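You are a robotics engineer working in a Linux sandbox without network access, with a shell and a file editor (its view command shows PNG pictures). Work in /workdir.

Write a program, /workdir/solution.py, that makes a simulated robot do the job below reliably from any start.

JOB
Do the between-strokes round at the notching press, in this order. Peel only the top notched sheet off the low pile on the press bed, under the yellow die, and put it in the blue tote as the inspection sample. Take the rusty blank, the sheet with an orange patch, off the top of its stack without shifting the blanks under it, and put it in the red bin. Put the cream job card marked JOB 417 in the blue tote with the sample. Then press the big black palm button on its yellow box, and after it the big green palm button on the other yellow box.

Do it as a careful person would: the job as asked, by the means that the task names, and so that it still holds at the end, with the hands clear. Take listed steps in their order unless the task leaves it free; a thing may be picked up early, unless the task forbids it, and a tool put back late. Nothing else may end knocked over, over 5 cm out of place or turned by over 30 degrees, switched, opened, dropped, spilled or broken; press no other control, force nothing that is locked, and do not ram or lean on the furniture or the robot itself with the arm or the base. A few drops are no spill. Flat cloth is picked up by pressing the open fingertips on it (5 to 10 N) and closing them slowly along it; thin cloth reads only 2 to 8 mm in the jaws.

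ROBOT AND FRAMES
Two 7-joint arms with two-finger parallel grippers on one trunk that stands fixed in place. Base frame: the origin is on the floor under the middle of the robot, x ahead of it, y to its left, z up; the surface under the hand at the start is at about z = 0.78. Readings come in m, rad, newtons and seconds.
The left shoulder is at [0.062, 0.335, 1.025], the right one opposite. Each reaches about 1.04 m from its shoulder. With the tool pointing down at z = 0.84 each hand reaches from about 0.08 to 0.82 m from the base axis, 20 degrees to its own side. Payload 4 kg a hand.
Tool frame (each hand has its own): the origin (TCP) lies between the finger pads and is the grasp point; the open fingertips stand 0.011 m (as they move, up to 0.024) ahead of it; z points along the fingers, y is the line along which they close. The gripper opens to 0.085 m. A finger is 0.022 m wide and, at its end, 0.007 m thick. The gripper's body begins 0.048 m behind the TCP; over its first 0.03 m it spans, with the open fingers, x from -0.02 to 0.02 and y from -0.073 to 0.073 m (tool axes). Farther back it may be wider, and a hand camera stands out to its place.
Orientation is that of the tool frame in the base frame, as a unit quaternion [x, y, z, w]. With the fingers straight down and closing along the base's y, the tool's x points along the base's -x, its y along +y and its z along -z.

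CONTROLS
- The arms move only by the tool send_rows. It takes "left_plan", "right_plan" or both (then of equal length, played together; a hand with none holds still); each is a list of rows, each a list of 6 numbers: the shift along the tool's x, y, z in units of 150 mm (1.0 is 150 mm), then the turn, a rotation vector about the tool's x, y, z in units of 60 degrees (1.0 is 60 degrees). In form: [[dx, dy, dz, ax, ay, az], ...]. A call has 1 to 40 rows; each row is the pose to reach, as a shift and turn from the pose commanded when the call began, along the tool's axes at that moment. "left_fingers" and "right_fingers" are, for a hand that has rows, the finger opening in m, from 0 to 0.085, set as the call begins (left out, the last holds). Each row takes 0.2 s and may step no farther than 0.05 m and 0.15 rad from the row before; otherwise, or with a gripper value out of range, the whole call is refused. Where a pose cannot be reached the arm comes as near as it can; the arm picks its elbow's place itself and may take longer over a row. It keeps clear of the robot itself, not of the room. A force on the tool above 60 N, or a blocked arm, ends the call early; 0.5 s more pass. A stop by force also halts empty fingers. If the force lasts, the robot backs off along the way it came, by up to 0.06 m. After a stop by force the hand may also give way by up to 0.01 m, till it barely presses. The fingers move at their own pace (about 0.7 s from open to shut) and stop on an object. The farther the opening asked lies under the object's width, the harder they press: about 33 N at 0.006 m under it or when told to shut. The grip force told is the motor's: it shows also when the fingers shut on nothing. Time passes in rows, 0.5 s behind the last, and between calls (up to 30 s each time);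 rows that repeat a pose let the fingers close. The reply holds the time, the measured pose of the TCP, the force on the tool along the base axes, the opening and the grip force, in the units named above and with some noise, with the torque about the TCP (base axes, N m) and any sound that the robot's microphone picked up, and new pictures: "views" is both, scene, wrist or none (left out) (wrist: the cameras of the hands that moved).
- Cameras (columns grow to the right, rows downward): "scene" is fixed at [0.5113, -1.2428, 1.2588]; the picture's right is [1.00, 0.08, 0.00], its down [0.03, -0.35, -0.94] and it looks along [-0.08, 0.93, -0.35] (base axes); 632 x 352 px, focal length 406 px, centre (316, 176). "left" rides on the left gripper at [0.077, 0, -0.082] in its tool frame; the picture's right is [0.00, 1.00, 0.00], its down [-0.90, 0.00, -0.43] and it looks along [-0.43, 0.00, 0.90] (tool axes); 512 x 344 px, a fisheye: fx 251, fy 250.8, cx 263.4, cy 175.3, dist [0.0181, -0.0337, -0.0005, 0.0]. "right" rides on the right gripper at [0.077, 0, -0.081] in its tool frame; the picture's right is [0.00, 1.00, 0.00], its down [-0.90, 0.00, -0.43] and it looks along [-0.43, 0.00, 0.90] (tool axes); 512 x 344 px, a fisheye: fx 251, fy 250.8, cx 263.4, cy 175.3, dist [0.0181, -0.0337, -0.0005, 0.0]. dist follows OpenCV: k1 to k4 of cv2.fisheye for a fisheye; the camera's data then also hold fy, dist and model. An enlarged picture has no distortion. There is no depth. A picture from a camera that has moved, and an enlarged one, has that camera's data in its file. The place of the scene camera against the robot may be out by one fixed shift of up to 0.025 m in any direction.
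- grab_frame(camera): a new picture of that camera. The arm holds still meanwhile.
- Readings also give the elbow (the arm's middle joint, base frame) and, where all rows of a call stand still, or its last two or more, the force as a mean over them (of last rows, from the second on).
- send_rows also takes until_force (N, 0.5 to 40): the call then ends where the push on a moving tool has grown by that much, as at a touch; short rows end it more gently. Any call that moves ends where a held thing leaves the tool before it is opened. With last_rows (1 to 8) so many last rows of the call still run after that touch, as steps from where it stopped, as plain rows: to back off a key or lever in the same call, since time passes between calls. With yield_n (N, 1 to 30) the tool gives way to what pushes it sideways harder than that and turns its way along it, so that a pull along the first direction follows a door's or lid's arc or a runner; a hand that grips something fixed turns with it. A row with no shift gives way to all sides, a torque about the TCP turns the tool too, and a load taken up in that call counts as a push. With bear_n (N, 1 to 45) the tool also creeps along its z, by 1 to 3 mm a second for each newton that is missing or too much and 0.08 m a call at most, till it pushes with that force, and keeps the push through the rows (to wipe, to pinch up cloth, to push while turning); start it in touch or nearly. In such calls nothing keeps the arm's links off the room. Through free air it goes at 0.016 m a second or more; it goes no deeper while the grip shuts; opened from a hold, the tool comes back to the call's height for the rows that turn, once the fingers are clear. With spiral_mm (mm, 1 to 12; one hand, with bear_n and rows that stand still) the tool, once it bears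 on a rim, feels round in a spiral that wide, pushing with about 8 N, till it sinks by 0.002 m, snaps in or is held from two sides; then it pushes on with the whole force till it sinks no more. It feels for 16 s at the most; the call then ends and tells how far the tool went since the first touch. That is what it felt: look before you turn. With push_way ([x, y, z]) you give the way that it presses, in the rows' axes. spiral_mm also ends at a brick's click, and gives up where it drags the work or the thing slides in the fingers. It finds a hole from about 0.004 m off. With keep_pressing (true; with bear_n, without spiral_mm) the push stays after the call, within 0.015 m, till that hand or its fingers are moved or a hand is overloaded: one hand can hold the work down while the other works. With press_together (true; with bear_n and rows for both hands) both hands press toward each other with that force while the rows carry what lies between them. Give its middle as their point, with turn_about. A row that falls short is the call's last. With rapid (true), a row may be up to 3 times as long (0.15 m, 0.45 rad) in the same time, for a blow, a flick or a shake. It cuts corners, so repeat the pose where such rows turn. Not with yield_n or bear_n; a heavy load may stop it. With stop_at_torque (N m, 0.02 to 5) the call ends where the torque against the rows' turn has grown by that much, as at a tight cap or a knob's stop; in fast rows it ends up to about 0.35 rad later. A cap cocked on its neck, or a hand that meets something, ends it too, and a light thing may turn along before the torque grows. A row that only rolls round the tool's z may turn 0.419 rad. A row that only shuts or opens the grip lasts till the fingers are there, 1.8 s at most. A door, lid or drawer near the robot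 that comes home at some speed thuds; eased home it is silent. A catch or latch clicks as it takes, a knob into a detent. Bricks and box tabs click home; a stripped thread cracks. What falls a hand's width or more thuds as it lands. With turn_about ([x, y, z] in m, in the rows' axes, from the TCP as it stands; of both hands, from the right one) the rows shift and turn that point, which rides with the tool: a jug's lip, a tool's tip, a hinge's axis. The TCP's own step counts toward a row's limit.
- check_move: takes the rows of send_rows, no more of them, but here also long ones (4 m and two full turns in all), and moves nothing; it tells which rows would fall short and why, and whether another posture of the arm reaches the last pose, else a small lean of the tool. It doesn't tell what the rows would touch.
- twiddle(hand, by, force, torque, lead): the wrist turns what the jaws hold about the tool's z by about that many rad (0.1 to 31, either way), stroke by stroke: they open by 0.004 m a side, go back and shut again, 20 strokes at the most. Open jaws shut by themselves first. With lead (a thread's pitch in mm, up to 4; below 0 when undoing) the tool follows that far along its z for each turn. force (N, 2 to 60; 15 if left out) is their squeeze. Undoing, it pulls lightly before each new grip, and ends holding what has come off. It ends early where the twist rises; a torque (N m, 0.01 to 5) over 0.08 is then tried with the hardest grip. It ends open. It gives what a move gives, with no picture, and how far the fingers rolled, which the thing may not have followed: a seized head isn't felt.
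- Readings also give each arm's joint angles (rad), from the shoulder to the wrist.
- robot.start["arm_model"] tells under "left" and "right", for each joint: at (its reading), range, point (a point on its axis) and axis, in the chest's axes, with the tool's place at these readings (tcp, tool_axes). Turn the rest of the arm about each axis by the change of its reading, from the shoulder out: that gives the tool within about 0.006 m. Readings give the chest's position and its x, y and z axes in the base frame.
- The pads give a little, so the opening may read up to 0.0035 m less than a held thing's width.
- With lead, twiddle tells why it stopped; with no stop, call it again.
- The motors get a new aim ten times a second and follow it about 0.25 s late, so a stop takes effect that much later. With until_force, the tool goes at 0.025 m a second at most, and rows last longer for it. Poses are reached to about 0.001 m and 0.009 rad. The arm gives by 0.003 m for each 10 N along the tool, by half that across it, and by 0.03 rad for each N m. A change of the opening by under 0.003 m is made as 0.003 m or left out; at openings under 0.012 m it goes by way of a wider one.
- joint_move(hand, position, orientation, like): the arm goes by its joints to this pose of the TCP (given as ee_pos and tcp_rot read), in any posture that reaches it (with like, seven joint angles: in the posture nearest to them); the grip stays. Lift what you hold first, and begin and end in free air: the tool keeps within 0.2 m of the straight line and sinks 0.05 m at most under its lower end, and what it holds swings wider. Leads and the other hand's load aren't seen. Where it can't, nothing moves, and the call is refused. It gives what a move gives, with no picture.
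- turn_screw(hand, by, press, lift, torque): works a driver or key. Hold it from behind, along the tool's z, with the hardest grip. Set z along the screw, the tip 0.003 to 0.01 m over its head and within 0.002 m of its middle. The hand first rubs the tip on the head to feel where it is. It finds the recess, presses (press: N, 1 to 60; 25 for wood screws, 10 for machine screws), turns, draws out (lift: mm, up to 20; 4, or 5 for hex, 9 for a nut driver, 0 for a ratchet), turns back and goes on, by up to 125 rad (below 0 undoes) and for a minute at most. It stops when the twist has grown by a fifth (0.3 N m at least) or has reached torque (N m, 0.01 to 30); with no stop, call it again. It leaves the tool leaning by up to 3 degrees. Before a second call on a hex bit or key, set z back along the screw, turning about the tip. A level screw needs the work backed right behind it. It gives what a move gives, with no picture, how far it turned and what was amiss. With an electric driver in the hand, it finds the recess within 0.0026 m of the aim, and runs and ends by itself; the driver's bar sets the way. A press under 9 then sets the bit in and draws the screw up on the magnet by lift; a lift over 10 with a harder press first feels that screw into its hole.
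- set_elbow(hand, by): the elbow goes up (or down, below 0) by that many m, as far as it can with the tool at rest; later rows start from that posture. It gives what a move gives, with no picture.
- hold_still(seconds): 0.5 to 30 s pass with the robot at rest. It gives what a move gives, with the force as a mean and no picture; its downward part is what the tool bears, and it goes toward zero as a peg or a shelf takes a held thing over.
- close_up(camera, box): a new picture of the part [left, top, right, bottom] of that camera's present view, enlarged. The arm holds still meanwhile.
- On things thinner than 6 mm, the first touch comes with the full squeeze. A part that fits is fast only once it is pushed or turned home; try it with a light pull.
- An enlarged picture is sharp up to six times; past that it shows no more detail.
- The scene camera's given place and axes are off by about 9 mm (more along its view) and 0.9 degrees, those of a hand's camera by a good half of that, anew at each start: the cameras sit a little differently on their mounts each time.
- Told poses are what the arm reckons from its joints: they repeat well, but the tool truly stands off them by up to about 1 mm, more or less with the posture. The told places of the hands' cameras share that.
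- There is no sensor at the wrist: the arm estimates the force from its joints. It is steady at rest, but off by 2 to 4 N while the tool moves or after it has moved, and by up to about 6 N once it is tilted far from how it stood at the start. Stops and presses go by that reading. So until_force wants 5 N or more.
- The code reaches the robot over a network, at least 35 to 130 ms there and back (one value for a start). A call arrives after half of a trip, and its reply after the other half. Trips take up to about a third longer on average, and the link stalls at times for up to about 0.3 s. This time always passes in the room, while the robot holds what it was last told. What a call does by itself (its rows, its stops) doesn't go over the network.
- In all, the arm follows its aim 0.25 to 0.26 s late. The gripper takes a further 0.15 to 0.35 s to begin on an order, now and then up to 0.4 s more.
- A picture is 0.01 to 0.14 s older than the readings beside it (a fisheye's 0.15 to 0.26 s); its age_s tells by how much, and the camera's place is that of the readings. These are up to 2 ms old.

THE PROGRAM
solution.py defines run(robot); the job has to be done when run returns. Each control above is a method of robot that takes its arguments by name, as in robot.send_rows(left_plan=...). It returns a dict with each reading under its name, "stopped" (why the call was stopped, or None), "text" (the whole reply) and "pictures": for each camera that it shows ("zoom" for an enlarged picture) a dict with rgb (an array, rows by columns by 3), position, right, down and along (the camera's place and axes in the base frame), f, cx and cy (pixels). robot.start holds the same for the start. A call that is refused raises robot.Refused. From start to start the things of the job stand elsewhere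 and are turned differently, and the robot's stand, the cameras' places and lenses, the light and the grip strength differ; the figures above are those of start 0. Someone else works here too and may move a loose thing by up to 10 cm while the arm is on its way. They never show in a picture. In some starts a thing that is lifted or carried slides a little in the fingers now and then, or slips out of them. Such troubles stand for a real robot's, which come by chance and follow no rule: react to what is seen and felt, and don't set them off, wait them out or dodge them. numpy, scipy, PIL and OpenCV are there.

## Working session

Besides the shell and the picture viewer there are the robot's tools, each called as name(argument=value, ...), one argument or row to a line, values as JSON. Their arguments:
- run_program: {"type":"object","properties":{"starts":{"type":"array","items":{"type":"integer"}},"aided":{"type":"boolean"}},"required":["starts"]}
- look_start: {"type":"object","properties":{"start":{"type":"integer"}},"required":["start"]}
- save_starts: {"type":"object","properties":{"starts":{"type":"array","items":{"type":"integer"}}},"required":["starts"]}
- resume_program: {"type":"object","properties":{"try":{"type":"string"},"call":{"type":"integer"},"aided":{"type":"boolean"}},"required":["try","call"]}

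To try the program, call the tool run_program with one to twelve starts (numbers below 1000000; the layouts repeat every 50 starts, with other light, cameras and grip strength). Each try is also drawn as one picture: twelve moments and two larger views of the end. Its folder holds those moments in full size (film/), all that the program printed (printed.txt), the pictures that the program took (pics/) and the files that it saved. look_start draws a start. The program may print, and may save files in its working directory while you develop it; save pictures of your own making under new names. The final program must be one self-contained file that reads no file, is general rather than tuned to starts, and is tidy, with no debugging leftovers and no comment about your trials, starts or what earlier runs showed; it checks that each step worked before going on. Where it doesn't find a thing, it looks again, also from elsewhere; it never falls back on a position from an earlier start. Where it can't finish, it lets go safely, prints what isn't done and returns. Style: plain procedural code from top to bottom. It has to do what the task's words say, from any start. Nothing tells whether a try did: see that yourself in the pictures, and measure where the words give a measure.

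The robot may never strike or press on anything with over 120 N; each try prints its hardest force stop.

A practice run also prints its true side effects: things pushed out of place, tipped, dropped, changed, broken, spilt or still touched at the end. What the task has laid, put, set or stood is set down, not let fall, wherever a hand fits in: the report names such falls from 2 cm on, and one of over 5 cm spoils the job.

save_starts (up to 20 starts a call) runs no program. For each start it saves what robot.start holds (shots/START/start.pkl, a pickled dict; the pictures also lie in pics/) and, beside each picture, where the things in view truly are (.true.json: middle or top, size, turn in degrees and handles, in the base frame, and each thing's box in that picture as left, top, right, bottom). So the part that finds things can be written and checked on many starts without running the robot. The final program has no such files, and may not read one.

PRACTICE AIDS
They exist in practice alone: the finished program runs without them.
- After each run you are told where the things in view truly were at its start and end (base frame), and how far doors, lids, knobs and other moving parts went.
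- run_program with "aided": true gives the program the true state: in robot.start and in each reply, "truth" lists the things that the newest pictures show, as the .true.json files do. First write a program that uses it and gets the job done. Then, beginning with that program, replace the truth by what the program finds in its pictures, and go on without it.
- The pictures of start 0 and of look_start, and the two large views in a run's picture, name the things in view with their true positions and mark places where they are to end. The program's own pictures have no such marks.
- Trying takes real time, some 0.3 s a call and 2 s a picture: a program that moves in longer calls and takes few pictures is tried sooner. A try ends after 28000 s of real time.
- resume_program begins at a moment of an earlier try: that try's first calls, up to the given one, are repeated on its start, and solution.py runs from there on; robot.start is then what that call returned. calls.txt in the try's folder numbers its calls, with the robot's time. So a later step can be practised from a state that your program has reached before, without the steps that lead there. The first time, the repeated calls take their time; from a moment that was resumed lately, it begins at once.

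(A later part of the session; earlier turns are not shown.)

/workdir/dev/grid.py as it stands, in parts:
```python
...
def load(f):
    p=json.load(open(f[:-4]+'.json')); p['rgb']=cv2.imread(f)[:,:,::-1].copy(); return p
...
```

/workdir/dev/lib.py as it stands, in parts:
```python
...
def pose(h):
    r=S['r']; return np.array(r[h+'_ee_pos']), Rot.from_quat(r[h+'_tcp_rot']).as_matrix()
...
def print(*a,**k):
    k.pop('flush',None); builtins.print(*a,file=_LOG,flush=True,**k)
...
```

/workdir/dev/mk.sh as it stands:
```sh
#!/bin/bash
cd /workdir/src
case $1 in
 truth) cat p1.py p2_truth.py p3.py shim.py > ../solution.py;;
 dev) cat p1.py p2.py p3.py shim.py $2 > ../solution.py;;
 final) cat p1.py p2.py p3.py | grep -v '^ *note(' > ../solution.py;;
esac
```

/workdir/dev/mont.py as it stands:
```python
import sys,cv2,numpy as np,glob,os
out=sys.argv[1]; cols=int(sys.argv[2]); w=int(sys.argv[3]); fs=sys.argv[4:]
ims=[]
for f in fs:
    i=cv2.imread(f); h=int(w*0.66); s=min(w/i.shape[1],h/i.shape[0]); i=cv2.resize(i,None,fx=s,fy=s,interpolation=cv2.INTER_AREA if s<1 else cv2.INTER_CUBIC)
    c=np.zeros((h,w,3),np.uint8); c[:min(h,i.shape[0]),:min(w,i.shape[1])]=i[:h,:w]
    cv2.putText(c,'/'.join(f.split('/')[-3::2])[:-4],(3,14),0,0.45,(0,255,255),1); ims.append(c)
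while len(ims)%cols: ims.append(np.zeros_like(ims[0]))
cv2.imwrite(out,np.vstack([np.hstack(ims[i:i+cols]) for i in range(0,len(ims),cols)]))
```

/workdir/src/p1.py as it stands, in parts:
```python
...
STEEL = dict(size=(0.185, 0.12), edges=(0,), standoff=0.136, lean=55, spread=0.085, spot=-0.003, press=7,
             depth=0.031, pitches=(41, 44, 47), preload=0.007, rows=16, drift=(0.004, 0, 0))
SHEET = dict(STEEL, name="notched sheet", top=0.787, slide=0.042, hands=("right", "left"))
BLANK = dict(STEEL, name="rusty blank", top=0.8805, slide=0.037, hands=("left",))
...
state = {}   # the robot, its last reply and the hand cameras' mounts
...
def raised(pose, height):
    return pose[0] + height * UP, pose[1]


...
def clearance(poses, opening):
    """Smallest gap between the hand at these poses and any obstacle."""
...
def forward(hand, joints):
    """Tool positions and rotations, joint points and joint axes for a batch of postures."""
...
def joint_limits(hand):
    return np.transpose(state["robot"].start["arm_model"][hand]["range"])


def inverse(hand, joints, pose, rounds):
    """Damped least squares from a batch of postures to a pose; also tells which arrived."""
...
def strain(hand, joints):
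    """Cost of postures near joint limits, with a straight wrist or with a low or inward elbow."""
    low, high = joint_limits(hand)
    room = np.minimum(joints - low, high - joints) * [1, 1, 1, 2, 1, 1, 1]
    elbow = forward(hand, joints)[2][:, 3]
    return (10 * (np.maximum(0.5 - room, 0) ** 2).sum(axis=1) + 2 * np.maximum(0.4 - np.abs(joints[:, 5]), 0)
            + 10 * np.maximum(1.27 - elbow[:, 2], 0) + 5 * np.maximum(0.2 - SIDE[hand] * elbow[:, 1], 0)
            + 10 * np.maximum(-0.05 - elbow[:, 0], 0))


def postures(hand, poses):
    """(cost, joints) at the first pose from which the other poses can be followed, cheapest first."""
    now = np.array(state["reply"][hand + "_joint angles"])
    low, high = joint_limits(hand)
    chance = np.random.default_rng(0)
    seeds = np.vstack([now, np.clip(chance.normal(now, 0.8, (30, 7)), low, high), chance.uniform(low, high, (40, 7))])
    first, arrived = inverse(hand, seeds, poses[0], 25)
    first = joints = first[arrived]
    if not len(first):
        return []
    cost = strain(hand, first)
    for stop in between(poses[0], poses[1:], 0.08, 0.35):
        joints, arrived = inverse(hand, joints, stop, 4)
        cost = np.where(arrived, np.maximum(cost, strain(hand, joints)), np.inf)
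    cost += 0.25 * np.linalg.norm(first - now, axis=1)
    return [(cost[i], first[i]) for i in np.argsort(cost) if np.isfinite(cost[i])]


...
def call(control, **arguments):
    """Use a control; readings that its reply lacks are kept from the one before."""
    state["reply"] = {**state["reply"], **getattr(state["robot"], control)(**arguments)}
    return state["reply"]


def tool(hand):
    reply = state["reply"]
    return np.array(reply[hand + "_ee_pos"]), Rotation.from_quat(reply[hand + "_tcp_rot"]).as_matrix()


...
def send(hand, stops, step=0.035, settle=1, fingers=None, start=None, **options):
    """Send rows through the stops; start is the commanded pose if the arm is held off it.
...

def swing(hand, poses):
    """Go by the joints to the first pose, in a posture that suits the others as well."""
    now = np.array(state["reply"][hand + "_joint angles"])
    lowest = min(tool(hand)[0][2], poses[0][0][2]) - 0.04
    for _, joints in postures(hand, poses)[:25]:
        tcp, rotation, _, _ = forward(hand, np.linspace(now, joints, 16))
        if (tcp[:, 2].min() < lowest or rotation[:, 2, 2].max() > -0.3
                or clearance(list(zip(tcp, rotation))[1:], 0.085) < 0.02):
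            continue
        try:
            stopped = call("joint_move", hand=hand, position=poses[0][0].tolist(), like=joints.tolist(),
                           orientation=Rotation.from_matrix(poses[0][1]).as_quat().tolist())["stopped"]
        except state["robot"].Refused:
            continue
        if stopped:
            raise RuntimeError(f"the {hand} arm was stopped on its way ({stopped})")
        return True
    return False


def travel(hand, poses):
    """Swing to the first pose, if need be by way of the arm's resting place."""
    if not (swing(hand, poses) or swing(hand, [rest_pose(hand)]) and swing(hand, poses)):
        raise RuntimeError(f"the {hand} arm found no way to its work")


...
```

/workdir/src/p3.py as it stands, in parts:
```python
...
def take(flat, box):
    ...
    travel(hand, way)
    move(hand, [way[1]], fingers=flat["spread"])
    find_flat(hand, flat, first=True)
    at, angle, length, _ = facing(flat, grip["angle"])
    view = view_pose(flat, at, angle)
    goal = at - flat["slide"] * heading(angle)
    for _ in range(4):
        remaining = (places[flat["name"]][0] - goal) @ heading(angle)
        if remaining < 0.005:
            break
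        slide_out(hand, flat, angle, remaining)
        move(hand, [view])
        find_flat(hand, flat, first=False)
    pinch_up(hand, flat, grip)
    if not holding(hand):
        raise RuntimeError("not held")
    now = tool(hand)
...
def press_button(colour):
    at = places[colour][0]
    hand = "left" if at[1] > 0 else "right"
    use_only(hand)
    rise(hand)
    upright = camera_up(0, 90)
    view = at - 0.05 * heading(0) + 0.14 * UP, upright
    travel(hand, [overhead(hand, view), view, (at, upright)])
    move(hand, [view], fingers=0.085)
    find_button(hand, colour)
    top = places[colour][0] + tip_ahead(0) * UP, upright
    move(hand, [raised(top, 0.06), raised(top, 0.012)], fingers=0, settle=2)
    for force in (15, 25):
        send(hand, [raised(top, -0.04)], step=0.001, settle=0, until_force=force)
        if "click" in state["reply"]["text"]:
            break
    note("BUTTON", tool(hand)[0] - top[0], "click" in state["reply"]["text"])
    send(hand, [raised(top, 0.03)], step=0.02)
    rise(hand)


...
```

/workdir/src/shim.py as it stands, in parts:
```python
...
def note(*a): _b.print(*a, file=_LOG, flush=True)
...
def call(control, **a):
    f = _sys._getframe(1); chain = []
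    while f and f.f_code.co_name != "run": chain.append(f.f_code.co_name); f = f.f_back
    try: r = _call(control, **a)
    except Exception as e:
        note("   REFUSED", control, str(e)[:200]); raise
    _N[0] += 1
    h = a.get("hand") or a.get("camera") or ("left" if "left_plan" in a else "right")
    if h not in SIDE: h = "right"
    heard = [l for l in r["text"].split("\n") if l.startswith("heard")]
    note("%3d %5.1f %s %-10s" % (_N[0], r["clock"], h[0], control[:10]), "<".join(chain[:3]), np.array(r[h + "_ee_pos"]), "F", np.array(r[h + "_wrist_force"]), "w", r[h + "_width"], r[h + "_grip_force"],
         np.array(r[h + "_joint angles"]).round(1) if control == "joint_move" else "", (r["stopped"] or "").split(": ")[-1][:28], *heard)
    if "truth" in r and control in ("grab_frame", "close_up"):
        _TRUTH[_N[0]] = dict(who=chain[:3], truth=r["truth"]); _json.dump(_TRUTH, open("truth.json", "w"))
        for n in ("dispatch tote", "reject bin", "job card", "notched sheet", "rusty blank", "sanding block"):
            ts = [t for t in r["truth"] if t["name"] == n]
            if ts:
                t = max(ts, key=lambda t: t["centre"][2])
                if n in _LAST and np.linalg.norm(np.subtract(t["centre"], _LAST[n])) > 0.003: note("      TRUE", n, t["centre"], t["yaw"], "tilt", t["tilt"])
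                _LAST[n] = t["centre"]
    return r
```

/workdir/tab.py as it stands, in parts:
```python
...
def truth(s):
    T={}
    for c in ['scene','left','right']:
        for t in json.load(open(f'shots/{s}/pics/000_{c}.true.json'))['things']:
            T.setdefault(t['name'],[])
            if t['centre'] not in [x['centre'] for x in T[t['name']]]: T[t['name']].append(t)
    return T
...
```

resume_program(
  try="019_start92",
  call=66,
)

```text
start 92: the program ran to its end; ended at 156 s after 14 calls; force stops 0; side effects: blank stained is still touched; picture: runs/023_start92/film.png
truly, at the start (base frame, m): notched sheet middle [0.819, -0.153, 0.787], turned -77.0 degrees; dispatch tote middle [0.338, -0.63, 0.84], turned 164.0 degrees; rusty blank middle [0.702, 0.284, 0.88], turned -90.0 degrees; reject bin middle [0.46, -0.102, 0.842], turned 84.0 degrees; job card middle [0.3, -0.27, 0.811], turned -90.0 degrees; black palm button middle [0.535, 0.03, 0.849], slid to -0.0 (shut 0.0, open 0.006); green palm button middle [0.535, -0.35, 0.849], slid to -0.0 (shut 0.0, open 0.006); counter reset button middle [0.515, 0.205, 0.852], slid to -0.0 (shut 0.0, open 0.005); mode selector middle [0.53, 0.3, 0.854], turned to 0.0 degrees (shut 0.0, open 60.0); sanding block middle [0.3, -0.27, 0.795], turned -90.0 degrees
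truly, at the end (base frame, m): notched sheet middle [0.33, -0.646, 0.784], turned 166.0 degrees; dispatch tote middle [0.338, -0.63, 0.84], turned 164.0 degrees; rusty blank middle [0.374, 0.525, 1.108], turned 2.0 degrees; reject bin middle [0.46, -0.102, 0.842], turned 84.0 degrees; job card middle [0.3, -0.27, 0.811], turned -90.0 degrees; black palm button middle [0.535, 0.03, 0.849], slid to -0.0 (shut 0.0, open 0.006); green palm button middle [0.535, -0.35, 0.849], slid to -0.0 (shut 0.0, open 0.006); emergency stop knob middle [0.535, 0.48, 0.869], slid to 0.0 (shut 0.0, open 0.008); start button middle [0.52, 0.415, 0.852], slid to -0.0 (shut 0.0, open 0.005); stop button middle [0.52, 0.365, 0.852], slid to -0.0 (shut 0.0, open 0.005); mode selector middle [0.53, 0.3, 0.854], turned to 0.0 degrees (shut 0.0, open 60.0); marker pen middle [0.35, 0.7, 0.789], turned -82.0 degrees; mains isolator middle [0.43, -0.83, 0.863], turned to 90.0 degrees (shut 0.0, open 90.0); big spanner middle [0.255, 0.724, 0.785], turned -88.0 degrees
truly, parts that move: black palm button slides from 0 (shut) to 6 (open) mm: -0 at the start, -0 to -0 on the way, -0 at the end; green palm button slides from 0 (shut) to 6 (open) mm: -0 at the start, -0 to -0 on the way, -0 at the end; counter reset button slides from 0 (shut) to 5 (open) mm: -0 at the start, -0 to -0 on the way, -0 at the end; mode selector turns from 0 (shut) to 60 (open) degrees: 0 at the start, 0 to 0 on the way, 0 at the end; emergency stop knob slides from 0 (shut) to 8 (open) mm: 0 at the start, 0 to 0 on the way, 0 at the end; start button slides from 0 (shut) to 5 (open) mm: -0 at the start, -0 to -0 on the way, -0 at the end; stop button slides from 0 (shut) to 5 (open) mm: -0 at the start, -0 to -0 on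 the way, -0 at the end; mains isolator turns from 0 (shut) to 90 (open) degrees: 90 at the start, 90 to 90 on the way, 90 at the end
```

```bash
cd /workdir && cat runs/023_start92/log.txt | cut -c1-400
```

```text
TRY [-0.3   0.15  0.    1.35  0.    1.55  0.4 ] to [0.45 0.45 1.15] dev 0.076 sink 0.000 rise 0.064
   REFUSED joint_move it found no way there; nothing moved
TRY [ 0.75  0.59 -0.09  0.65 -0.08  1.78  0.4 ] to [ 0.43 -0.1   1.17] dev 0.139 sink 0.000 rise 0.129
   REFUSED joint_move it found no way there; nothing moved
TRY [ 0.75  0.59 -0.09  0.65 -0.08  1.78  1.4 ] to [ 0.43 -0.1   1.17] dev 0.139 sink 0.000 rise 0.129
   REFUSED joint_move it found no way there; nothing moved
TRY [ 0.75  0.59 -0.09  0.65 -0.08  1.78  2.  ] to [ 0.43 -0.1   1.17] dev 0.139 sink 0.000 rise 0.129
   REFUSED joint_move it found no way there; nothing moved
TRY [ 0.75  0.59 -0.09  0.65 -0.08  1.78  2.4 ] to [ 0.43 -0.1   1.17] dev 0.139 sink 0.000 rise 0.129
   REFUSED joint_move it found no way there; nothing moved
TRY [ 0.75  0.59 -0.09  0.65 -0.08  1.78  2.8 ] to [ 0.43 -0.1   1.17] dev 0.139 sink 0.000 rise 0.129
   REFUSED joint_move it found no way there; nothing moved
TRY [-0.3   0.15  0.    1.35  0.    1.55  0.4 ] to [0.45 0.45 1.15] dev 0.076 sink 0.000 rise 0.064
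   REFUSED joint_move it found no way there; nothing moved
TRY [ 0.75  0.59 -0.09  0.65 -0.08  1.78  2.4 ] to [ 0.43 -0.1   1.17] dev 0.139 sink 0.000 rise 0.129
   REFUSED joint_move it found no way there; nothing moved
TRY [-0.3   0.15  0.    1.35  0.    1.55 -2.4 ] to [0.45 0.45 1.15] dev 0.076 sink 0.000 rise 0.064
   REFUSED joint_move it found no way there; nothing moved
TRY [-0.3   0.15  0.    1.35  0.    1.55  2.4 ] to [0.45 0.45 1.15] dev 0.076 sink 0.000 rise 0.064
   REFUSED joint_move it found no way there; nothing moved
TRY [ 0.8  -0.1   0.8   1.4   0.2   1.55  0.2 ] to [0.42 0.4  1.22] dev 0.022 sink 0.000 rise 0.003
  1 152.9 l joint_move go [0.4227 0.3997 1.2222] F [-0.2  0.1 -1.5] w 0.0009 25.7 [ 0.7 -0.1  0.7  1.4  0.2  1.5  0.2] 
TRY [ 1.5 -0.3  1.7  1.4  0.3  1.6  0.2] to [0.4  0.53 1.16] dev 0.020 sink 0.000 rise 0.001
  2 156.2 l joint_move go [0.3968 0.5256 1.162 ] F [-1.1 -0.4 -1.3] w 0.0009 25.5 [ 1.5 -0.3  1.7  1.4  0.3  1.6  0.2] 
TRY [0.8 0.1 0.8 1.2 0.2 1.6 1.2] to [0.48 0.37 1.25] dev 0.039 sink 0.000 rise 0.007
   REFUSED joint_move it found no way there; nothing moved
TRY [ 0.75  0.59 -0.09  0.65 -0.08  1.78  2.4 ] to [ 0.43 -0.1   1.17] dev 0.135 sink 0.000 rise 0.117
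   REFUSED joint_move it found no way there; nothing moved
```

```bash
cd /workdir && cat > src/t2.py <<'EOF'
def run(robot):
    state.update(robot=robot, reply=robot.start, mounts={})
    def go(j,hand="left"):
        now=np.array(state["reply"][hand+"_joint angles"]); j=np.array(j,float)
        tcp,R,pts,_=forward(hand,np.linspace(now,j,21))
        d=tcp[-1]-tcp[0]; u=np.clip((tcp-tcp[0])@d/(d@d+1e-9),0,1); tl=np.degrees(np.arccos(-R[:,2,2]))
        note("TRY",j,"to",tcp[-1].round(2),"dev %.3f tilt %.0f %.0f max %.0f"%(np.linalg.norm(tcp-tcp[0]-u[:,None]*d,axis=1).max(),tl[0],tl[-1],tl.max()))
        try:
            call("joint_move",hand=hand,position=tcp[-1].tolist(),orientation=Rotation.from_matrix(R[-1]).as_quat().tolist(),like=j.tolist()); return True
        except robot.Refused as e: return False
    go([-0.3,0.15,0,1.35,0,1.55,0.4],"right")
    go([0.8,-0.1,0.8,1.4,0.2,1.55,0.2])
    go([0.8,0.1,0.8,1.4,0.2,1.55,0.2])
    go([0.4,0.1,0.4,1.4,0.2,1.55,0.2])
    go([-0.3,0.15,0,1.35,0,1.55,0.4])
    go([0.75,0.59,-0.09,0.65,-0.08,1.78,0.4])
    go([0.75,0.59,-0.09,0.65,-0.08,1.78,2.4])
    go([-0.3,0.15,0,1.35,0,1.55,0.4])
    go([0.75,0.59,-0.09,0.65,-0.08,1.78,2.4])
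    go([1.5,-0.3,1.7,1.4,0.3,1.6,0.2])
    go([-0.3,0.15,0,1.35,0,1.55,0.4])
    go([0.2,0.15,0.5,1.35,0,1.55,0.4])
    go([0.7,0.15,1.0,1.35,0,1.55,0.4])
EOF
cat src/p1.py src/p2_truth.py src/p3.py src/shim.py src/t2.py > solution.py
```

```text
(no output)
```

resume_program(
  try="019_start92",
  call=66,
)

```text
start 92: the program ran to its end; ended at 197 s after 13 calls; force stops 0; side effects: blank stained is still touched; picture: runs/024_start92/film.png
truly, at the start (base frame, m): notched sheet middle [0.819, -0.153, 0.787], turned -77.0 degrees; dispatch tote middle [0.338, -0.63, 0.84], turned 164.0 degrees; rusty blank middle [0.702, 0.284, 0.88], turned -90.0 degrees; reject bin middle [0.46, -0.102, 0.842], turned 84.0 degrees; job card middle [0.3, -0.27, 0.811], turned -90.0 degrees; black palm button middle [0.535, 0.03, 0.849], slid to -0.0 (shut 0.0, open 0.006); green palm button middle [0.535, -0.35, 0.849], slid to -0.0 (shut 0.0, open 0.006); counter reset button middle [0.515, 0.205, 0.852], slid to -0.0 (shut 0.0, open 0.005); mode selector middle [0.53, 0.3, 0.854], turned to 0.0 degrees (shut 0.0, open 60.0); sanding block middle [0.3, -0.27, 0.795], turned -90.0 degrees
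truly, at the end (base frame, m): notched sheet middle [0.33, -0.646, 0.784], turned 166.0 degrees; dispatch tote middle [0.338, -0.63, 0.84], turned 164.0 degrees; rusty blank middle [0.433, 0.434, 1.126], turned -7.0 degrees; reject bin middle [0.46, -0.102, 0.842], turned 84.0 degrees; job card middle [0.3, -0.27, 0.811], turned -90.0 degrees; black palm button middle [0.535, 0.03, 0.849], slid to -0.0 (shut 0.0, open 0.006); green palm button middle [0.535, -0.35, 0.849], slid to -0.0 (shut 0.0, open 0.006); emergency stop knob middle [0.535, 0.48, 0.869], slid to 0.0 (shut 0.0, open 0.008); start button middle [0.52, 0.415, 0.852], slid to -0.0 (shut 0.0, open 0.005); stop button middle [0.52, 0.365, 0.852], slid to -0.0 (shut 0.0, open 0.005); mode selector middle [0.53, 0.3, 0.854], turned to 0.0 degrees (shut 0.0, open 60.0); counter reset button middle [0.515, 0.205, 0.852], slid to -0.0 (shut 0.0, open 0.005); steel blank middle [0.702, 0.283, 0.879], turned -91.0 degrees; steel blank middle [0.701, 0.283, 0.879], turned -91.0 degrees; steel blank middle [0.701, 0.283, 0.878], turned -91.0 degrees; steel blank middle [0.701, 0.285, 0.876], turned -91.0 degrees
truly, parts that move: black palm button slides from 0 (shut) to 6 (open) mm: -0 at the start, -0 to -0 on the way, -0 at the end; green palm button slides from 0 (shut) to 6 (open) mm: -0 at the start, -0 to -0 on the way, -0 at the end; counter reset button slides from 0 (shut) to 5 (open) mm: -0 at the start, -0 to -0 on the way, -0 at the end; mode selector turns from 0 (shut) to 60 (open) degrees: 0 at the start, 0 to 0 on the way, 0 at the end; emergency stop knob slides from 0 (shut) to 8 (open) mm: 0 at the start, 0 to 0 on the way, 0 at the end; start button slides from 0 (shut) to 5 (open) mm: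 -0 at the start, -0 to -0 on the way, -0 at the end; stop button slides from 0 (shut) to 5 (open) mm: -0 at the start, -0 to -0 on the way, -0 at the end; mains isolator turns from 0 (shut) to 90 (open) degrees: 90 at the start, 90 to 90 on the way, 90 at the end
```

```bash
cd /workdir && cat runs/024_start92/log.txt | cut -c1-400
```

```text
TRY [-0.3   0.15  0.    1.35  0.    1.55  0.4 ] to [ 0.45 -0.45  1.15] dev 0.084 tilt 10 5 max 18
  1 154.4 r joint_move go [ 0.4466 -0.448   1.1544] F [-0.9 -2.6  0.3] w 0.0161 0.1 [-0.3  0.1  0.1  1.4 -0.   1.5  0.4] 
TRY [ 0.8  -0.1   0.8   1.4   0.2   1.55  0.2 ] to [0.42 0.4  1.22] dev 0.021 tilt 10 17 max 17
  2 157.6 l joint_move go [0.4229 0.4003 1.2224] F [ 0.5  0.7 -2.1] w 0.0009 25.5 [ 0.8 -0.1  0.8  1.4  0.2  1.6  0.2] 
TRY [0.8  0.1  0.8  1.4  0.2  1.55 0.2 ] to [0.45 0.37 1.18] dev 0.001 tilt 16 17 max 17
  3 158.8 l joint_move go [0.4478 0.3748 1.1774] F [-1.1  0.4 -1.4] w 0.0009 25.7 [0.8 0.1 0.8 1.4 0.2 1.6 0.2] 
TRY [0.4  0.1  0.4  1.4  0.2  1.55 0.2 ] to [0.45 0.38 1.17] dev 0.000 tilt 17 15 max 17
  4 160.5 l joint_move go [0.447  0.383  1.1683] F [-1.3 -0.1 -0.8] w 0.0009 25.4 [0.4 0.1 0.4 1.4 0.2 1.5 0.2] 
TRY [-0.3   0.15  0.    1.35  0.    1.55  0.4 ] to [0.45 0.45 1.15] dev 0.003 tilt 15 5 max 15
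  5 163.0 l joint_move go [0.4469 0.4483 1.155 ] F [-0.5 -0.6 -1.4] w 0.0009 25.5 [-0.3  0.2 -0.   1.3  0.   1.6  0.4] 
TRY [ 0.75  0.59 -0.09  0.65 -0.08  1.78  0.4 ] to [ 0.43 -0.1   1.17] dev 0.093 tilt 5 10 max 10
  6 166.5 l joint_move go [ 0.4313 -0.0993  1.1722] F [-0.3 -0.3 -1.4] w 0.0009 25.6 [ 0.7  0.6 -0.1  0.7 -0.1  1.8  0.4] 
TRY [ 0.75  0.59 -0.09  0.65 -0.08  1.78  2.4 ] to [ 0.43 -0.1   1.17] dev 0.000 tilt 10 10 max 10
  7 173.1 l joint_move go [ 0.4321 -0.0989  1.1721] F [-0.7 -0.1 -1.9] w 0.0009 24.9 [ 0.7  0.6 -0.1  0.6 -0.1  1.8  2.4] 
TRY [-0.3   0.15  0.    1.35  0.    1.55  0.4 ] to [0.45 0.45 1.15] dev 0.093 tilt 10 5 max 10
  8 179.6 l joint_move go [0.4468 0.4487 1.1549] F [ 0.2  0.4 -2. ] w 0.0009 25.5 [-0.3  0.2  0.   1.3 -0.   1.6  0.4] 
TRY [ 0.75  0.59 -0.09  0.65 -0.08  1.78  2.4 ] to [ 0.43 -0.1   1.17] dev 0.093 tilt 5 10 max 10
  9 186.0 l joint_move go [ 0.4316 -0.0989  1.1727] F [-0.8 -1.1  0.6] w 0.0009 26.0 [ 0.7  0.6 -0.1  0.7 -0.1  1.8  2.4] 
TRY [ 1.5 -0.3  1.7  1.4  0.3  1.6  0.2] to [0.4  0.53 1.16] dev 0.135 tilt 11 6 max 22
   REFUSED joint_move it found no way there; nothing moved
TRY [-0.3   0.15  0.    1.35  0.    1.55  0.4 ] to [0.45 0.45 1.15] dev 0.093 tilt 11 5 max 11
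 10 192.6 l joint_move go [0.4472 0.4486 1.1549] F [-0.5 -0.1 -2. ] w 0.0009 25.7 [-0.2  0.2  0.1  1.3 -0.   1.6  0.4] 
TRY [0.2  0.15 0.5  1.35 0.   1.55 0.4 ] to [0.45 0.44 1.16] dev 0.001 tilt 5 8 max 8
 11 194.6 l joint_move go [0.4538 0.4363 1.1606] F [-2.1 -0.1 -1.3] w 0.0009 25.9 [0.1 0.2 0.4 1.3 0.  1.6 0.4] 
TRY [0.7  0.15 1.   1.35 0.   1.55 0.4 ] to [0.45 0.42 1.18] dev 0.001 tilt 8 12 max 12
 12 196.7 l joint_move go [0.4546 0.4228 1.1789] F [ 0.   1.4 -2.3] w 0.0009 25.7 [ 0.7  0.2  1.   1.4 -0.   1.6  0.4] 
```

```bash
cd /workdir && R=runs/019_start78; python3 dev/mont.py /tmp/m.png 2 700 $R/pics/024_right.png $R/pics/033_right.png $R/film/09_77s.png $R/film/11_82s.png; python3 - <<'EOF'
import json
T=json.load(open('/workdir/runs/019_start78/truth.json'))
for k in ('19','26'):
    print(k)
    for t in T[k]['truth']:
        if 'notch' in t['name'] or 'bed' in t['name']: print(t)
EOF
```

```text
19
{'name': 'notched sheet', 'centre': [0.869, -0.203, 0.787], 'size': [0.185, 0.12, 0.001], 'yaw': -77.0, 'tilt': 0, 'foot_top_z': [0.786, 0.787]}
{'name': 'notched sheet', 'centre': [0.857, -0.197, 0.781], 'size': [0.185, 0.12, 0.001], 'yaw': -82.0, 'tilt': 0, 'foot_top_z': [0.781, 0.782]}
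{'name': 'notched sheet', 'centre': [0.86, -0.198, 0.783], 'size': [0.185, 0.12, 0.001], 'yaw': -81.0, 'tilt': 0, 'foot_top_z': [0.782, 0.783]}
{'name': 'notched sheet', 'centre': [0.863, -0.199, 0.784], 'size': [0.185, 0.12, 0.001], 'yaw': -80.0, 'tilt': 0, 'foot_top_z': [0.784, 0.785]}
{'name': 'notched sheet', 'centre': [0.862, -0.196, 0.783], 'size': [0.185, 0.12, 0.001], 'yaw': -82.0, 'tilt': 0, 'foot_top_z': [0.783, 0.784]}
{'name': 'notched sheet', 'centre': [0.859, -0.195, 0.78], 'size': [0.185, 0.12, 0.001], 'yaw': -83.0, 'tilt': 0, 'foot_top_z': [0.78, 0.781]}
{'name': 'notched sheet', 'centre': [0.861, -0.194, 0.782], 'size': [0.185, 0.12, 0.001], 'yaw': -84.0, 'tilt': 0, 'foot_top_z': [0.781, 0.782]}
{'name': 'notched sheet', 'centre': [0.865, -0.197, 0.785], 'size': [0.185, 0.12, 0.001], 'yaw': -81.0, 'tilt': 0, 'foot_top_z': [0.785, 0.785]}
{'name': 'notched sheet', 'centre': [0.867, -0.2, 0.786], 'size': [0.185, 0.12, 0.001], 'yaw': -79.0, 'tilt': 0, 'foot_top_z': [0.785, 0.786]}
26
{'name': 'notched sheet', 'centre': [0.832, -0.212, 0.787], 'size': [0.185, 0.12, 0.001], 'yaw': -76.0, 'tilt': 0, 'foot_top_z': [0.786, 0.787]}
{'name': 'notched sheet', 'centre': [0.857, -0.197, 0.781], 'size': [0.185, 0.12, 0.001], 'yaw': -82.0, 'tilt': 0, 'foot_top_z': [0.781, 0.782]}
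{'name': 'notched sheet', 'centre': [0.859, -0.198, 0.783], 'size': [0.185, 0.12, 0.001], 'yaw': -81.0, 'tilt': 0, 'foot_top_z': [0.782, 0.783]}
{'name': 'notched sheet', 'centre': [0.862, -0.2, 0.784], 'size': [0.185, 0.12, 0.001], 'yaw': -80.0, 'tilt': 0, 'foot_top_z': [0.784, 0.785]}
{'name': 'notched sheet', 'centre': [0.861, -0.196, 0.783], 'size': [0.185, 0.12, 0.001], 'yaw': -82.0, 'tilt': 0, 'foot_top_z': [0.783, 0.784]}
{'name': 'notched sheet', 'centre': [0.864, -0.198, 0.785], 'size': [0.185, 0.12, 0.001], 'yaw': -81.0, 'tilt': 0, 'foot_top_z': [0.785, 0.785]}
{'name': 'notched sheet', 'centre': [0.859, -0.195, 0.78], 'size': [0.185, 0.12, 0.001], 'yaw': -83.0, 'tilt': 0, 'foot_top_z': [0.78, 0.781]}
{'name': 'notched sheet', 'centre': [0.865, -0.201, 0.786], 'size': [0.185, 0.12, 0.001], 'yaw': -78.0, 'tilt': 0, 'foot_top_z': [0.785, 0.786]}
{'name': 'notched sheet', 'centre': [0.86, -0.194, 0.782], 'size': [0.185, 0.12, 0.001], 'yaw': -84.0, 'tilt': 0, 'foot_top_z': [0.781, 0.782]}
```

View /tmp/m.png

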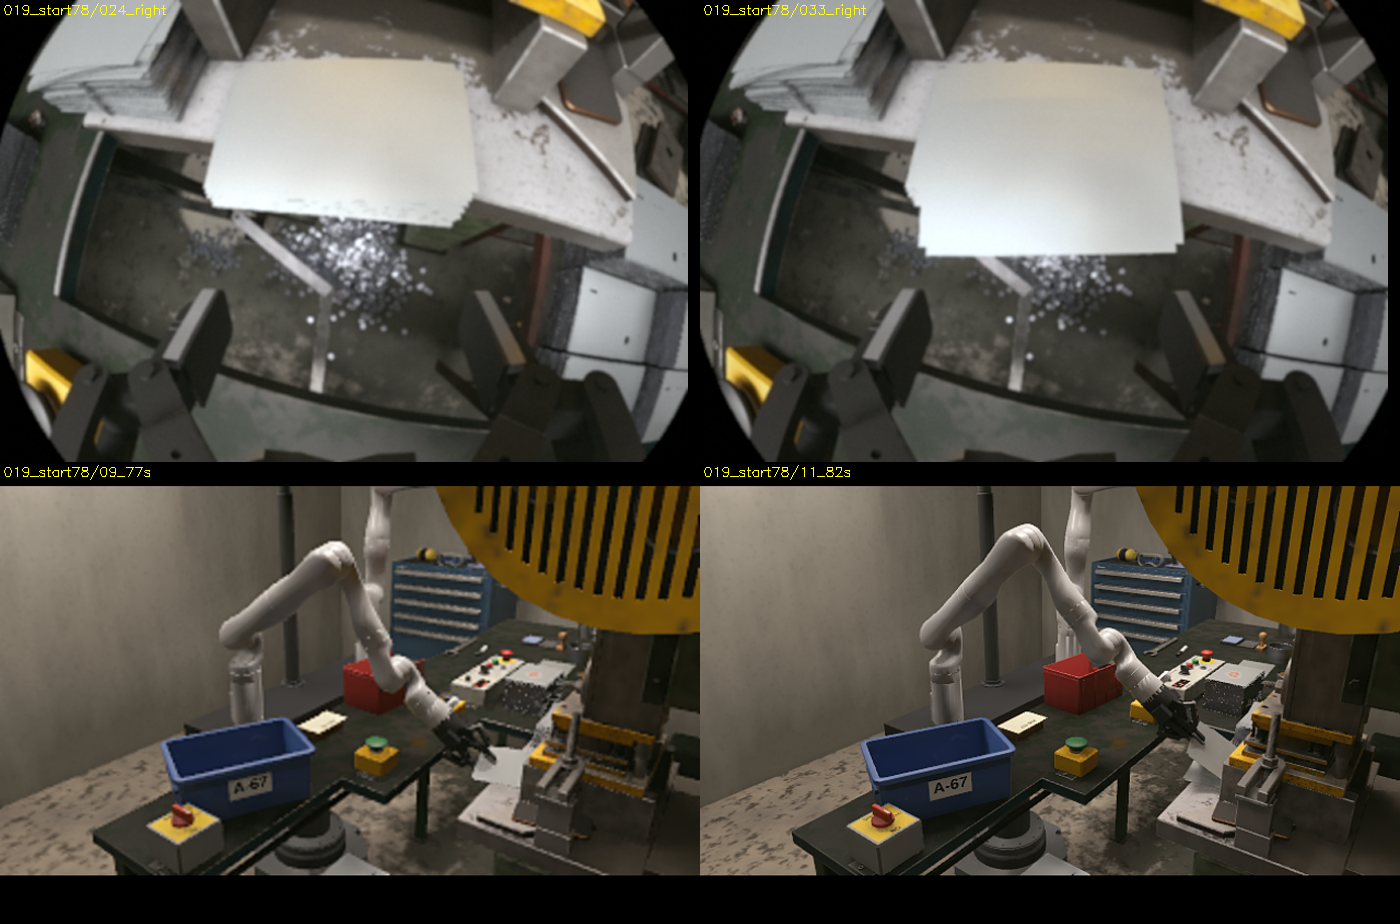

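```bash
cd /workdir && python3 - <<'EOF'
import re
p=open('src/p1.py').read()
p=p.replace('''SHEET = dict(STEEL, name="notched sheet", top=0.787, slide=0.042, hands=("right", "left"))''','''SHEET = dict(STEEL, name="notched sheet", top=0.787, slide=0.046, pitches=(43, 45, 47), hands=("right", "left"))''')
p=p.replace('''    """Cost of postures near joint limits, with a straight wrist or with a low or inward elbow."""''','''    """Cost of postures near joint limits, twisted, with a straight wrist or a low or inward elbow."""''')
p=p.replace('''            + 10 * np.maximum(-0.05 - elbow[:, 0], 0))''','''            + 10 * np.maximum(-0.05 - elbow[:, 0], 0) + 0.8 * joints[:, 2] ** 2)''')
old=p[p.index('    low, high = joint_limits(hand)\n    chance'):p.index('    if not len(first):')]
p=p.replace(old,'''    seeds = np.random.default_rng(0).uniform([-1.5, 0, -1, 0.6, -1, 0.5, -3], [1.5, 1, 1, 2, 1, 1.8, 3], (50, 7))
    first, arrived = inverse(hand, np.vstack([now, seeds]), poses[0], 25)
    first = joints = first[arrived & (first[:, 5] > 0)]
''')
p=p.replace("cost += 0.25 * np.linalg.norm(first - now, axis=1)","cost += 0.1 * np.linalg.norm(first - now, axis=1)")
old=p[p.index('def swing(hand, poses):'):p.index('def travel(hand, poses):')]
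p=p.replace(old,'''def joints_to(hand, pose, joints, halvings=3):
    """Go to a pose in the given posture; a move that the robot refuses is made in halves."""
    try:
        stopped = call("joint_move", hand=hand, position=pose[0].tolist(), like=joints.tolist(),
                       orientation=Rotation.from_matrix(pose[1]).as_quat().tolist())["stopped"]
    except state["robot"].Refused as refusal:
        if not halvings:
            raise RuntimeError(f"the {hand} arm's move was refused ({refusal})") from None
        middle = (joints + state["reply"][hand + "_joint angles"]) / 2
        tcp, rotation, _, _ = forward(hand, middle[None])
        joints_to(hand, (tcp[0], rotation[0]), middle, halvings - 1)
        joints_to(hand, pose, joints, halvings - 1)
    else:
        if stopped:
            raise RuntimeError(f"the {hand} arm was stopped on its way ({stopped})")


def swing(hand, poses):
    """Go by the joints to the first pose, in a posture that suits the others as well."""
    now = np.array(state["reply"][hand + "_joint angles"])
    lowest = min(tool(hand)[0][2], poses[0][0][2]) - 0.04
    for _, joints in postures(hand, poses)[:25]:
        tcp, rotation, _, _ = forward(hand, np.linspace(now, joints, 16))
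        if (tcp[:, 2].min() > lowest and rotation[:, 2, 2].max() < -0.3
                and clearance(list(zip(tcp, rotation))[1:], 0.085) > 0.02):
            joints_to(hand, poses[0], joints)
            return True
    return False


''')
open('src/p1.py','w').write(p)
p=open('src/p3.py').read()
p=p.replace("if remaining < 0.005:","if remaining < 0.003:")
old=p[p.index('    for force in (15, 25):'):p.index('    send(hand, [raised(top, 0.03)], step=0.02)')]
p=p.replace(old,'''    pressed = False
    for _ in range(6):
        send(hand, [raised(top, -0.02)], step=0.0015, settle=0, until_force=12)
        pressed = "click" in state["reply"]["text"] or pressed
        note("BUTTON", tool(hand)[0] - top[0], pressed)
        if pressed and tool(hand)[0][2] < top[0][2] - 0.005 or state["reply"][hand + "_wrist_force"][2] > 42:
            break
''')
open('src/p3.py','w').write(p)
p=open('src/shim.py').read()
p=p.replace('''    if "truth" in r and control in''','''    if "truth" in r and 0.0003 < r[h + "_width"] < 0.005:
        p, R = tool(h); ts = [t for t in r["truth"] if t["name"] in ("job card", "notched sheet", "rusty blank")]
        if ts:
            t = min(ts, key=lambda t: np.linalg.norm(t["centre"] - p)); note("      HELD", t["name"], (R.T @ (t["centre"] - p)).round(3))
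    if "truth" in r and control in''')
open('src/shim.py','w').write(p)
EOF
dev/mk.sh truth; time python3 dev/offline.py > /tmp/off.txt; cat /tmp/off.txt
```

```text
Still running in the background as job /tmp/bash_jobs.1000/d2a661e6d3cd (pid 3529).
```

```bash
cat /tmp/off.txt
```

```text
 0 r  13 p43 s  0 o  0 r 1 c0.8>t70 f0 c1.9 | l   0 p41 s  0 o-27 r 1 c2.0>t66 f0 c2.0 | r  90 p46 s  0 o  0 r-1 c0.6>t46 f0 c1.7 11s
 1 r  13 p43 s  0 o  0 r 1 c0.9>t62 f0 c1.6 | l   0 p41 s  0 o-27 r-1 c1.7>t66 f0 c2.5 | r  90 p46 s  0 o  0 r-1 c1.1>t46 f0 c1.4 18s
 2 r  13 p43 s  0 o  0 r 1 c0.9>t70 f0 c2.5 | l   0 p41 s  0 o-27 r-1 c1.5>t78 f0 c2.1 | r 180 p46 s  0 o  0 r-1 c1.1>t66 f0 c1.9 13s
 3 r  13 p43 s  0 o  0 r 1 c0.9>t70 f0 c2.2 | l   0 p41 s  0 o-27 r-1 c1.5>t78 f0 c2.1 | r 180 p46 s  0 o  0 r-1 c1.2>t66 f0 c2.0 22s
 4 r  13 p43 s  0 o  0 r 1 c0.9>t62 f0 c1.7 | l   0 p41 s  0 o-27 r-1 c1.5>t66 f0 c2.1 | r 180 p46 s  0 o  0 r-1 c1.6>t66 f0 c1.9 15s
 5 r  13 p43 s  0 o  0 r-1 c0.9>t62 f0 c1.7 | l   0 p41 s  0 o-27 r-1 c1.5>t66 f0 c1.9 | r  90 p50 s  0 o  0 r-1 c1.2>t58 f0 c1.6 14s
 6 r  13 p43 s  0 o  0 r-1 c1.4>t70 f0 c2.0 | l   0 p41 s  0 o-27 r 1 c1.6>t78 f0 c2.2 | r  90 p46 s  0 o  0 r-1 c0.9>t46 f0 c1.5 16s
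 7 r  13 p43 s  0 o  0 r-1 c0.8>t62 f0 c2.6 | l   0 p41 s  0 o-27 r 1 c2.0>t78 f0 c2.2 | r 180 p46 s  0 o  0 r-1 c1.6>t66 f0 c2.0 17s
 8 r  13 p43 s  0 o  0 r 1 c0.9>t70 f0 c2.0 | l   0 p41 s  0 o-27 r-1 c1.7>t66 f0 c2.3 | r 180 p46 s  0 o 19 r-1 c3.0>t62 f0 c2.0 12s
 9 r  13 p43 s  0 o  0 r 1 c0.9>t70 f0 c2.0 | l   0 p41 s  0 o-27 r-1 c1.5>t66 f0 c2.0 | r 180 p46 s  0 o  0 r-1 c1.5>t66 f0 c2.1 12s
10 r  13 p43 s  0 o  0 r-1 c0.8>t62 f0 c1.8 | l   0 p41 s  0 o-27 r-1 c1.7>t78 f0 c2.2 | r 270 p46 s  0 o  0 r 1 c1.3>t46 f0 c1.3 12s
11 r  13 p43 s  0 o  0 r 1 c0.9>t62 f0 c1.6 | l   0 p41 s  0 o-27 r-1 c1.5>t66 f0 c2.4 | r 180 p46 s  0 o  0 r 1 c5.4>t62 f0 c1.7 12s
12 r  13 p43 s  0 o  0 r-1 c0.9>t62 f0 c1.7 | l   0 p41 s  0 o-27 r-1 c1.7>t78 f0 c2.1 | r 180 p46 s  0 o  0 r-1 c1.2>t62 f0 c1.8 14s
13 r  13 p43 s  0 o  0 r 1 c0.9>t62 f0 c1.9 | l   0 p41 s  0 o-27 r-1 c1.7>t66 f0 c1.9 | r  90 p46 s  0 o  0 r-1 c0.6>t58 f0 c2.2 14s
14 r  13 p43 s  0 o  0 r-1 c0.9>t70 f0 c2.0 | l   0 p41 s  0 o-27 r-1 c1.5>t66 f0 c2.0 | r 180 p46 s  0 o  0 r-1 c1.4>t66 f0 c2.2 17s
15 r  13 p43 s  0 o  0 r-1 c0.8>t62 f0 c1.7 | l   0 p41 s  0 o-27 r-1 c2.1>t78 f0 c2.1 | r 270 p46 s  0 o  0 r 1 c1.3>t58 f0 c2.0 16s
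16 r  13 p43 s  0 o  0 r-1 c0.9>t62 f0 c2.5 | l   0 p41 s  0 o-27 r-1 c1.7>t78 f0 c2.2 | r 180 p46 s  0 o  0 r-1 c1.4>t78 f0 c2.4 17s
17 r  13 p43 s  0 o  0 r 1 c0.8>t70 f0 c1.9 | l   0 p41 s  0 o-27 r 1 c2.0>t78 f0 c2.3 | r 180 p46 s  0 o  0 r-1 c1.1>t66 f0 c1.8 9s
18 r  13 p43 s  0 o  0 r-1 c0.9>t62 f0 c1.7 | l   0 p41 s  0 o-27 r-1 c1.5>t66 f0 c2.1 | r 180 p46 s  0 o  0 r-1 c1.8>t62 f0 c1.7 8s
19 r  13 p43 s  0 o  0 r 1 c0.8>t62 f0 c1.7 | l   0 p41 s  0 o-27 r-1 c2.1>t66 f0 c2.0 | r 180 p46 s  0 o  0 r-1 c1.4>t62 f0 c2.1 8s
20 r  13 p43 s  0 o  0 r 1 c1.8>t70 f0 c1.9 | l   0 p41 s  0 o-27 r-1 c2.0>t78 f0 c2.1 | r  90 p46 s  0 o  0 r-1 c0.8>t46 f0 c1.7 13s
21 r  13 p43 s  0 o  0 r 1 c0.9>t70 f0 c2.1 | l   0 p41 s  0 o-27 r 1 c1.9>t78 f0 c2.1 | r  90 p46 s  0 o  0 r-1 c0.9>t46 f0 c1.4 12s
22 r  13 p43 s  0 o  0 r-1 c0.9>t70 f0 c1.9 | l   0 p41 s  0 o-27 r-1 c1.7>t66 f0 c2.1 | r 270 p46 s  0 o  0 r 1 c1.2>t46 f0 c1.2 10s
23 r  13 p43 s  0 o  0 r 1 c0.9>t70 f0 c2.0 | l   0 p41 s  0 o-27 r-1 c1.7>t78 f0 c2.6 | r 180 p46 s  0 o  0 r-1 c1.5>t66 f0 c1.8 25s
24 r  13 p43 s  0 o  0 r 1 c0.8>t70 f0 c2.3 | l   0 p41 s  0 o-27 r 1 c2.0>t78 f0 c2.2 | r  90 p46 s  0 o  0 r-1 c2.2>t46 f0 c1.3 15s
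25 r  13 p43 s  0 o  0 r-1 c0.9>t62 f0 c1.8 | l   0 p41 s  0 o-27 r-1 c1.7>t66 f0 c1.9 | r 180 p46 s  0 o  0 r-1 c1.7>t62 f0 c2.0 15s
26 r  13 p43 s  0 o  0 r-1 c0.9>t62 f0 c2.6 | l   0 p41 s  0 o-27 r-1 c1.7>t78 f0 c2.1 | r 180 p46 s  0 o  0 r-1 c1.3>t66 f0 c1.9 17s
27 r  13 p43 s  0 o  0 r 1 c0.9>t70 f0 c2.2 | l   0 p41 s  0 o-27 r-1 c1.5>t66 f0 c2.8 | r 180 p46 s-20 o  0 r-1 c1.8>t62 f0 c1.8 15s
28 r  13 p43 s  0 o  0 r 1 c0.9>t70 f0 c1.9 | l   0 p41 s  0 o-27 r-1 c1.5>t66 f0 c2.0 | r  90 p50 s-20 o  0 r-1 c2.3>t50 f0 c1.3 11s
29 r  13 p43 s  0 o  0 r 1 c0.9>t62 f0 c1.8 | l   0 p41 s  0 o-27 r-1 c1.5>t66 f0 c2.8 | r 180 p46 s  0 o  0 r-1 c1.4>t62 f0 c1.8 13s
30 r  13 p43 s  0 o  0 r 1 c0.9>t70 f0 c2.2 | l   0 p41 s  0 o-27 r-1 c1.5>t78 f0 c2.0 | r 180 p46 s  0 o  0 r-1 c1.3>t66 f0 c2.0 13s
31 r  13 p43 s  0 o  0 r-1 c0.9>t70 f0 c1.9 | l   0 p41 s  0 o-27 r-1 c1.5>t66 f0 c2.4 | r 180 p46 s  0 o  0 r-1 c0.8>t78 f0 c2.2 16s
32 r  13 p43 s  0 o  0 r-1 c0.8>t62 f0 c1.7 | l   0 p41 s  0 o-27 r-1 c2.1>t66 f0 c1.9 | r 270 p46 s  0 o  0 r 1 c1.3>t58 f0 c1.9 10s
33 r  13 p43 s  0 o  0 r-1 c0.8>t62 f0 c2.5 | l   0 p41 s  0 o-27 r-1 c2.1>t78 f0 c2.0 | r   0 p50 s  0 o  0 r 1 c2.0>t66 f0 c2.0 17s
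34 r  13 p43 s  0 o  0 r 1 c0.8>t62 f0 c1.7 | l   0 p41 s  0 o-27 r 1 c2.0>t66 f0 c2.0 | r 270 p46 s  0 o  0 r 1 c1.3>t58 f0 c1.6 15s
35 r  13 p43 s  0 o  0 r 1 c1.6>t70 f0 c1.9 | l   0 p41 s  0 o-27 r 1 c1.6>t78 f0 c2.1 | r  90 p46 s  0 o  0 r-1 c0.9>t46 f0 c1.4 12s
36 r  13 p43 s  0 o  0 r-1 c0.9>t62 f0 c2.5 | l   0 p41 s  0 o-27 r-1 c1.7>t78 f0 c2.1 | r 180 p46 s  0 o  0 r-1 c1.2>t66 f0 c2.1 16s
37 r  13 p43 s  0 o  0 r 1 c0.9>t70 f0 c1.8 | l   0 p41 s  0 o-27 r-1 c1.7>t66 f0 c2.0 | r 180 p46 s  0 o  0 r-1 c1.5>t66 f0 c1.8 21s
38 r  13 p43 s  0 o  0 r 1 c0.8>t70 f0 c2.3 | l   0 p41 s  0 o-27 r 1 c2.0>t66 f0 c2.8 | r  90 p50 s  0 o  0 r-1 c2.1>t46 f0 c1.4 25s
39 r  13 p43 s  0 o  0 r 1 c0.9>t70 f0 c2.0 | l   0 p41 s  0 o-27 r-1 c1.5>t66 f0 c1.9 | r   0 p46 s  0 o  0 r 1 c2.0>t66 f0 c2.0 18s
```

```bash
tail -10 /tmp/off.txt
```

```text
40 r  13 p43 s  0 o  0 r-1 c0.9>t62 f0 c2.5 | l   0 p41 s  0 o-27 r-1 c1.5>t78 f0 c2.1 | r 180 p46 s  0 o  0 r-1 c1.2>t66 f0 c1.9 15s
41 r  13 p47 s 55 o-14 r 1 c6.0>t62 f0 c3.0 | l   0 p41 s  0 o-27 r-1 c2.1>t66 f0 c1.8 | r 180 p46 s  0 o  0 r-1 c2.1>t62 f0 c1.8 18s
42 r  13 p43 s  0 o-27 r-1 c1.7>t62 f0 c2.5 | l   0 p41 s  0 o-27 r-1 c1.7>t66 f0 c2.8 | r  90 p46 s  0 o  0 r-1 c1.9>t58 f0 c1.7 14s
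43 r  13 p43 s  0 o  0 r-1 c0.9>t62 f0 c1.8 | l   0 p41 s  0 o-27 r-1 c1.5>t78 f0 c2.4 | r  90 p46 s  0 o  0 r-1 c0.9>t58 f0 c1.7 19s
44 r  13 p43 s  0 o  0 r-1 c0.9>t62 f0 c2.5 | l   0 p41 s  0 o-27 r-1 c1.5>t78 f0 c2.1 | r 180 p46 s  0 o  0 r-1 c1.6>t78 f0 c2.3 20s
45 r  13 p43 s  0 o  0 r 1 c0.9>t70 f0 c1.9 | l   0 p41 s  0 o-27 r-1 c1.5>t66 f0 c1.9 | r 270 p46 s  0 o  0 r 1 c1.7>t46 f0 c1.4 13s
46 r  13 p43 s  0 o  0 r-1 c0.9>t62 f0 c1.7 | l   0 p41 s  0 o-27 r-1 c1.7>t66 f0 c2.0 | r 180 p46 s  0 o  0 r-1 c2.8>t62 f0 c1.8 10s
47 r  13 p43 s  0 o  0 r 1 c0.8>t62 f0 c1.7 | l   0 p41 s  0 o-27 r-1 c1.7>t78 f0 c2.1 | r 180 p46 s  0 o  0 r-1 c1.1>t62 f0 c1.9 18s
48 r  13 p43 s  0 o  0 r 1 c0.9>t62 f0 c1.7 | l   0 p41 s  0 o-27 r-1 c1.5>t78 f0 c2.4 | r  90 p46 s  0 o  0 r-1 c1.8>t46 f0 c1.4 12s
49 r  13 p43 s  0 o  0 r 1 c1.0>t70 f0 c2.0 | l   0 p41 s  0 o-27 r-1 c1.5>t66 f0 c1.9 | r 180 p46 s  0 o  0 r-1 c1.8>t66 f0 c1.9 21s
```

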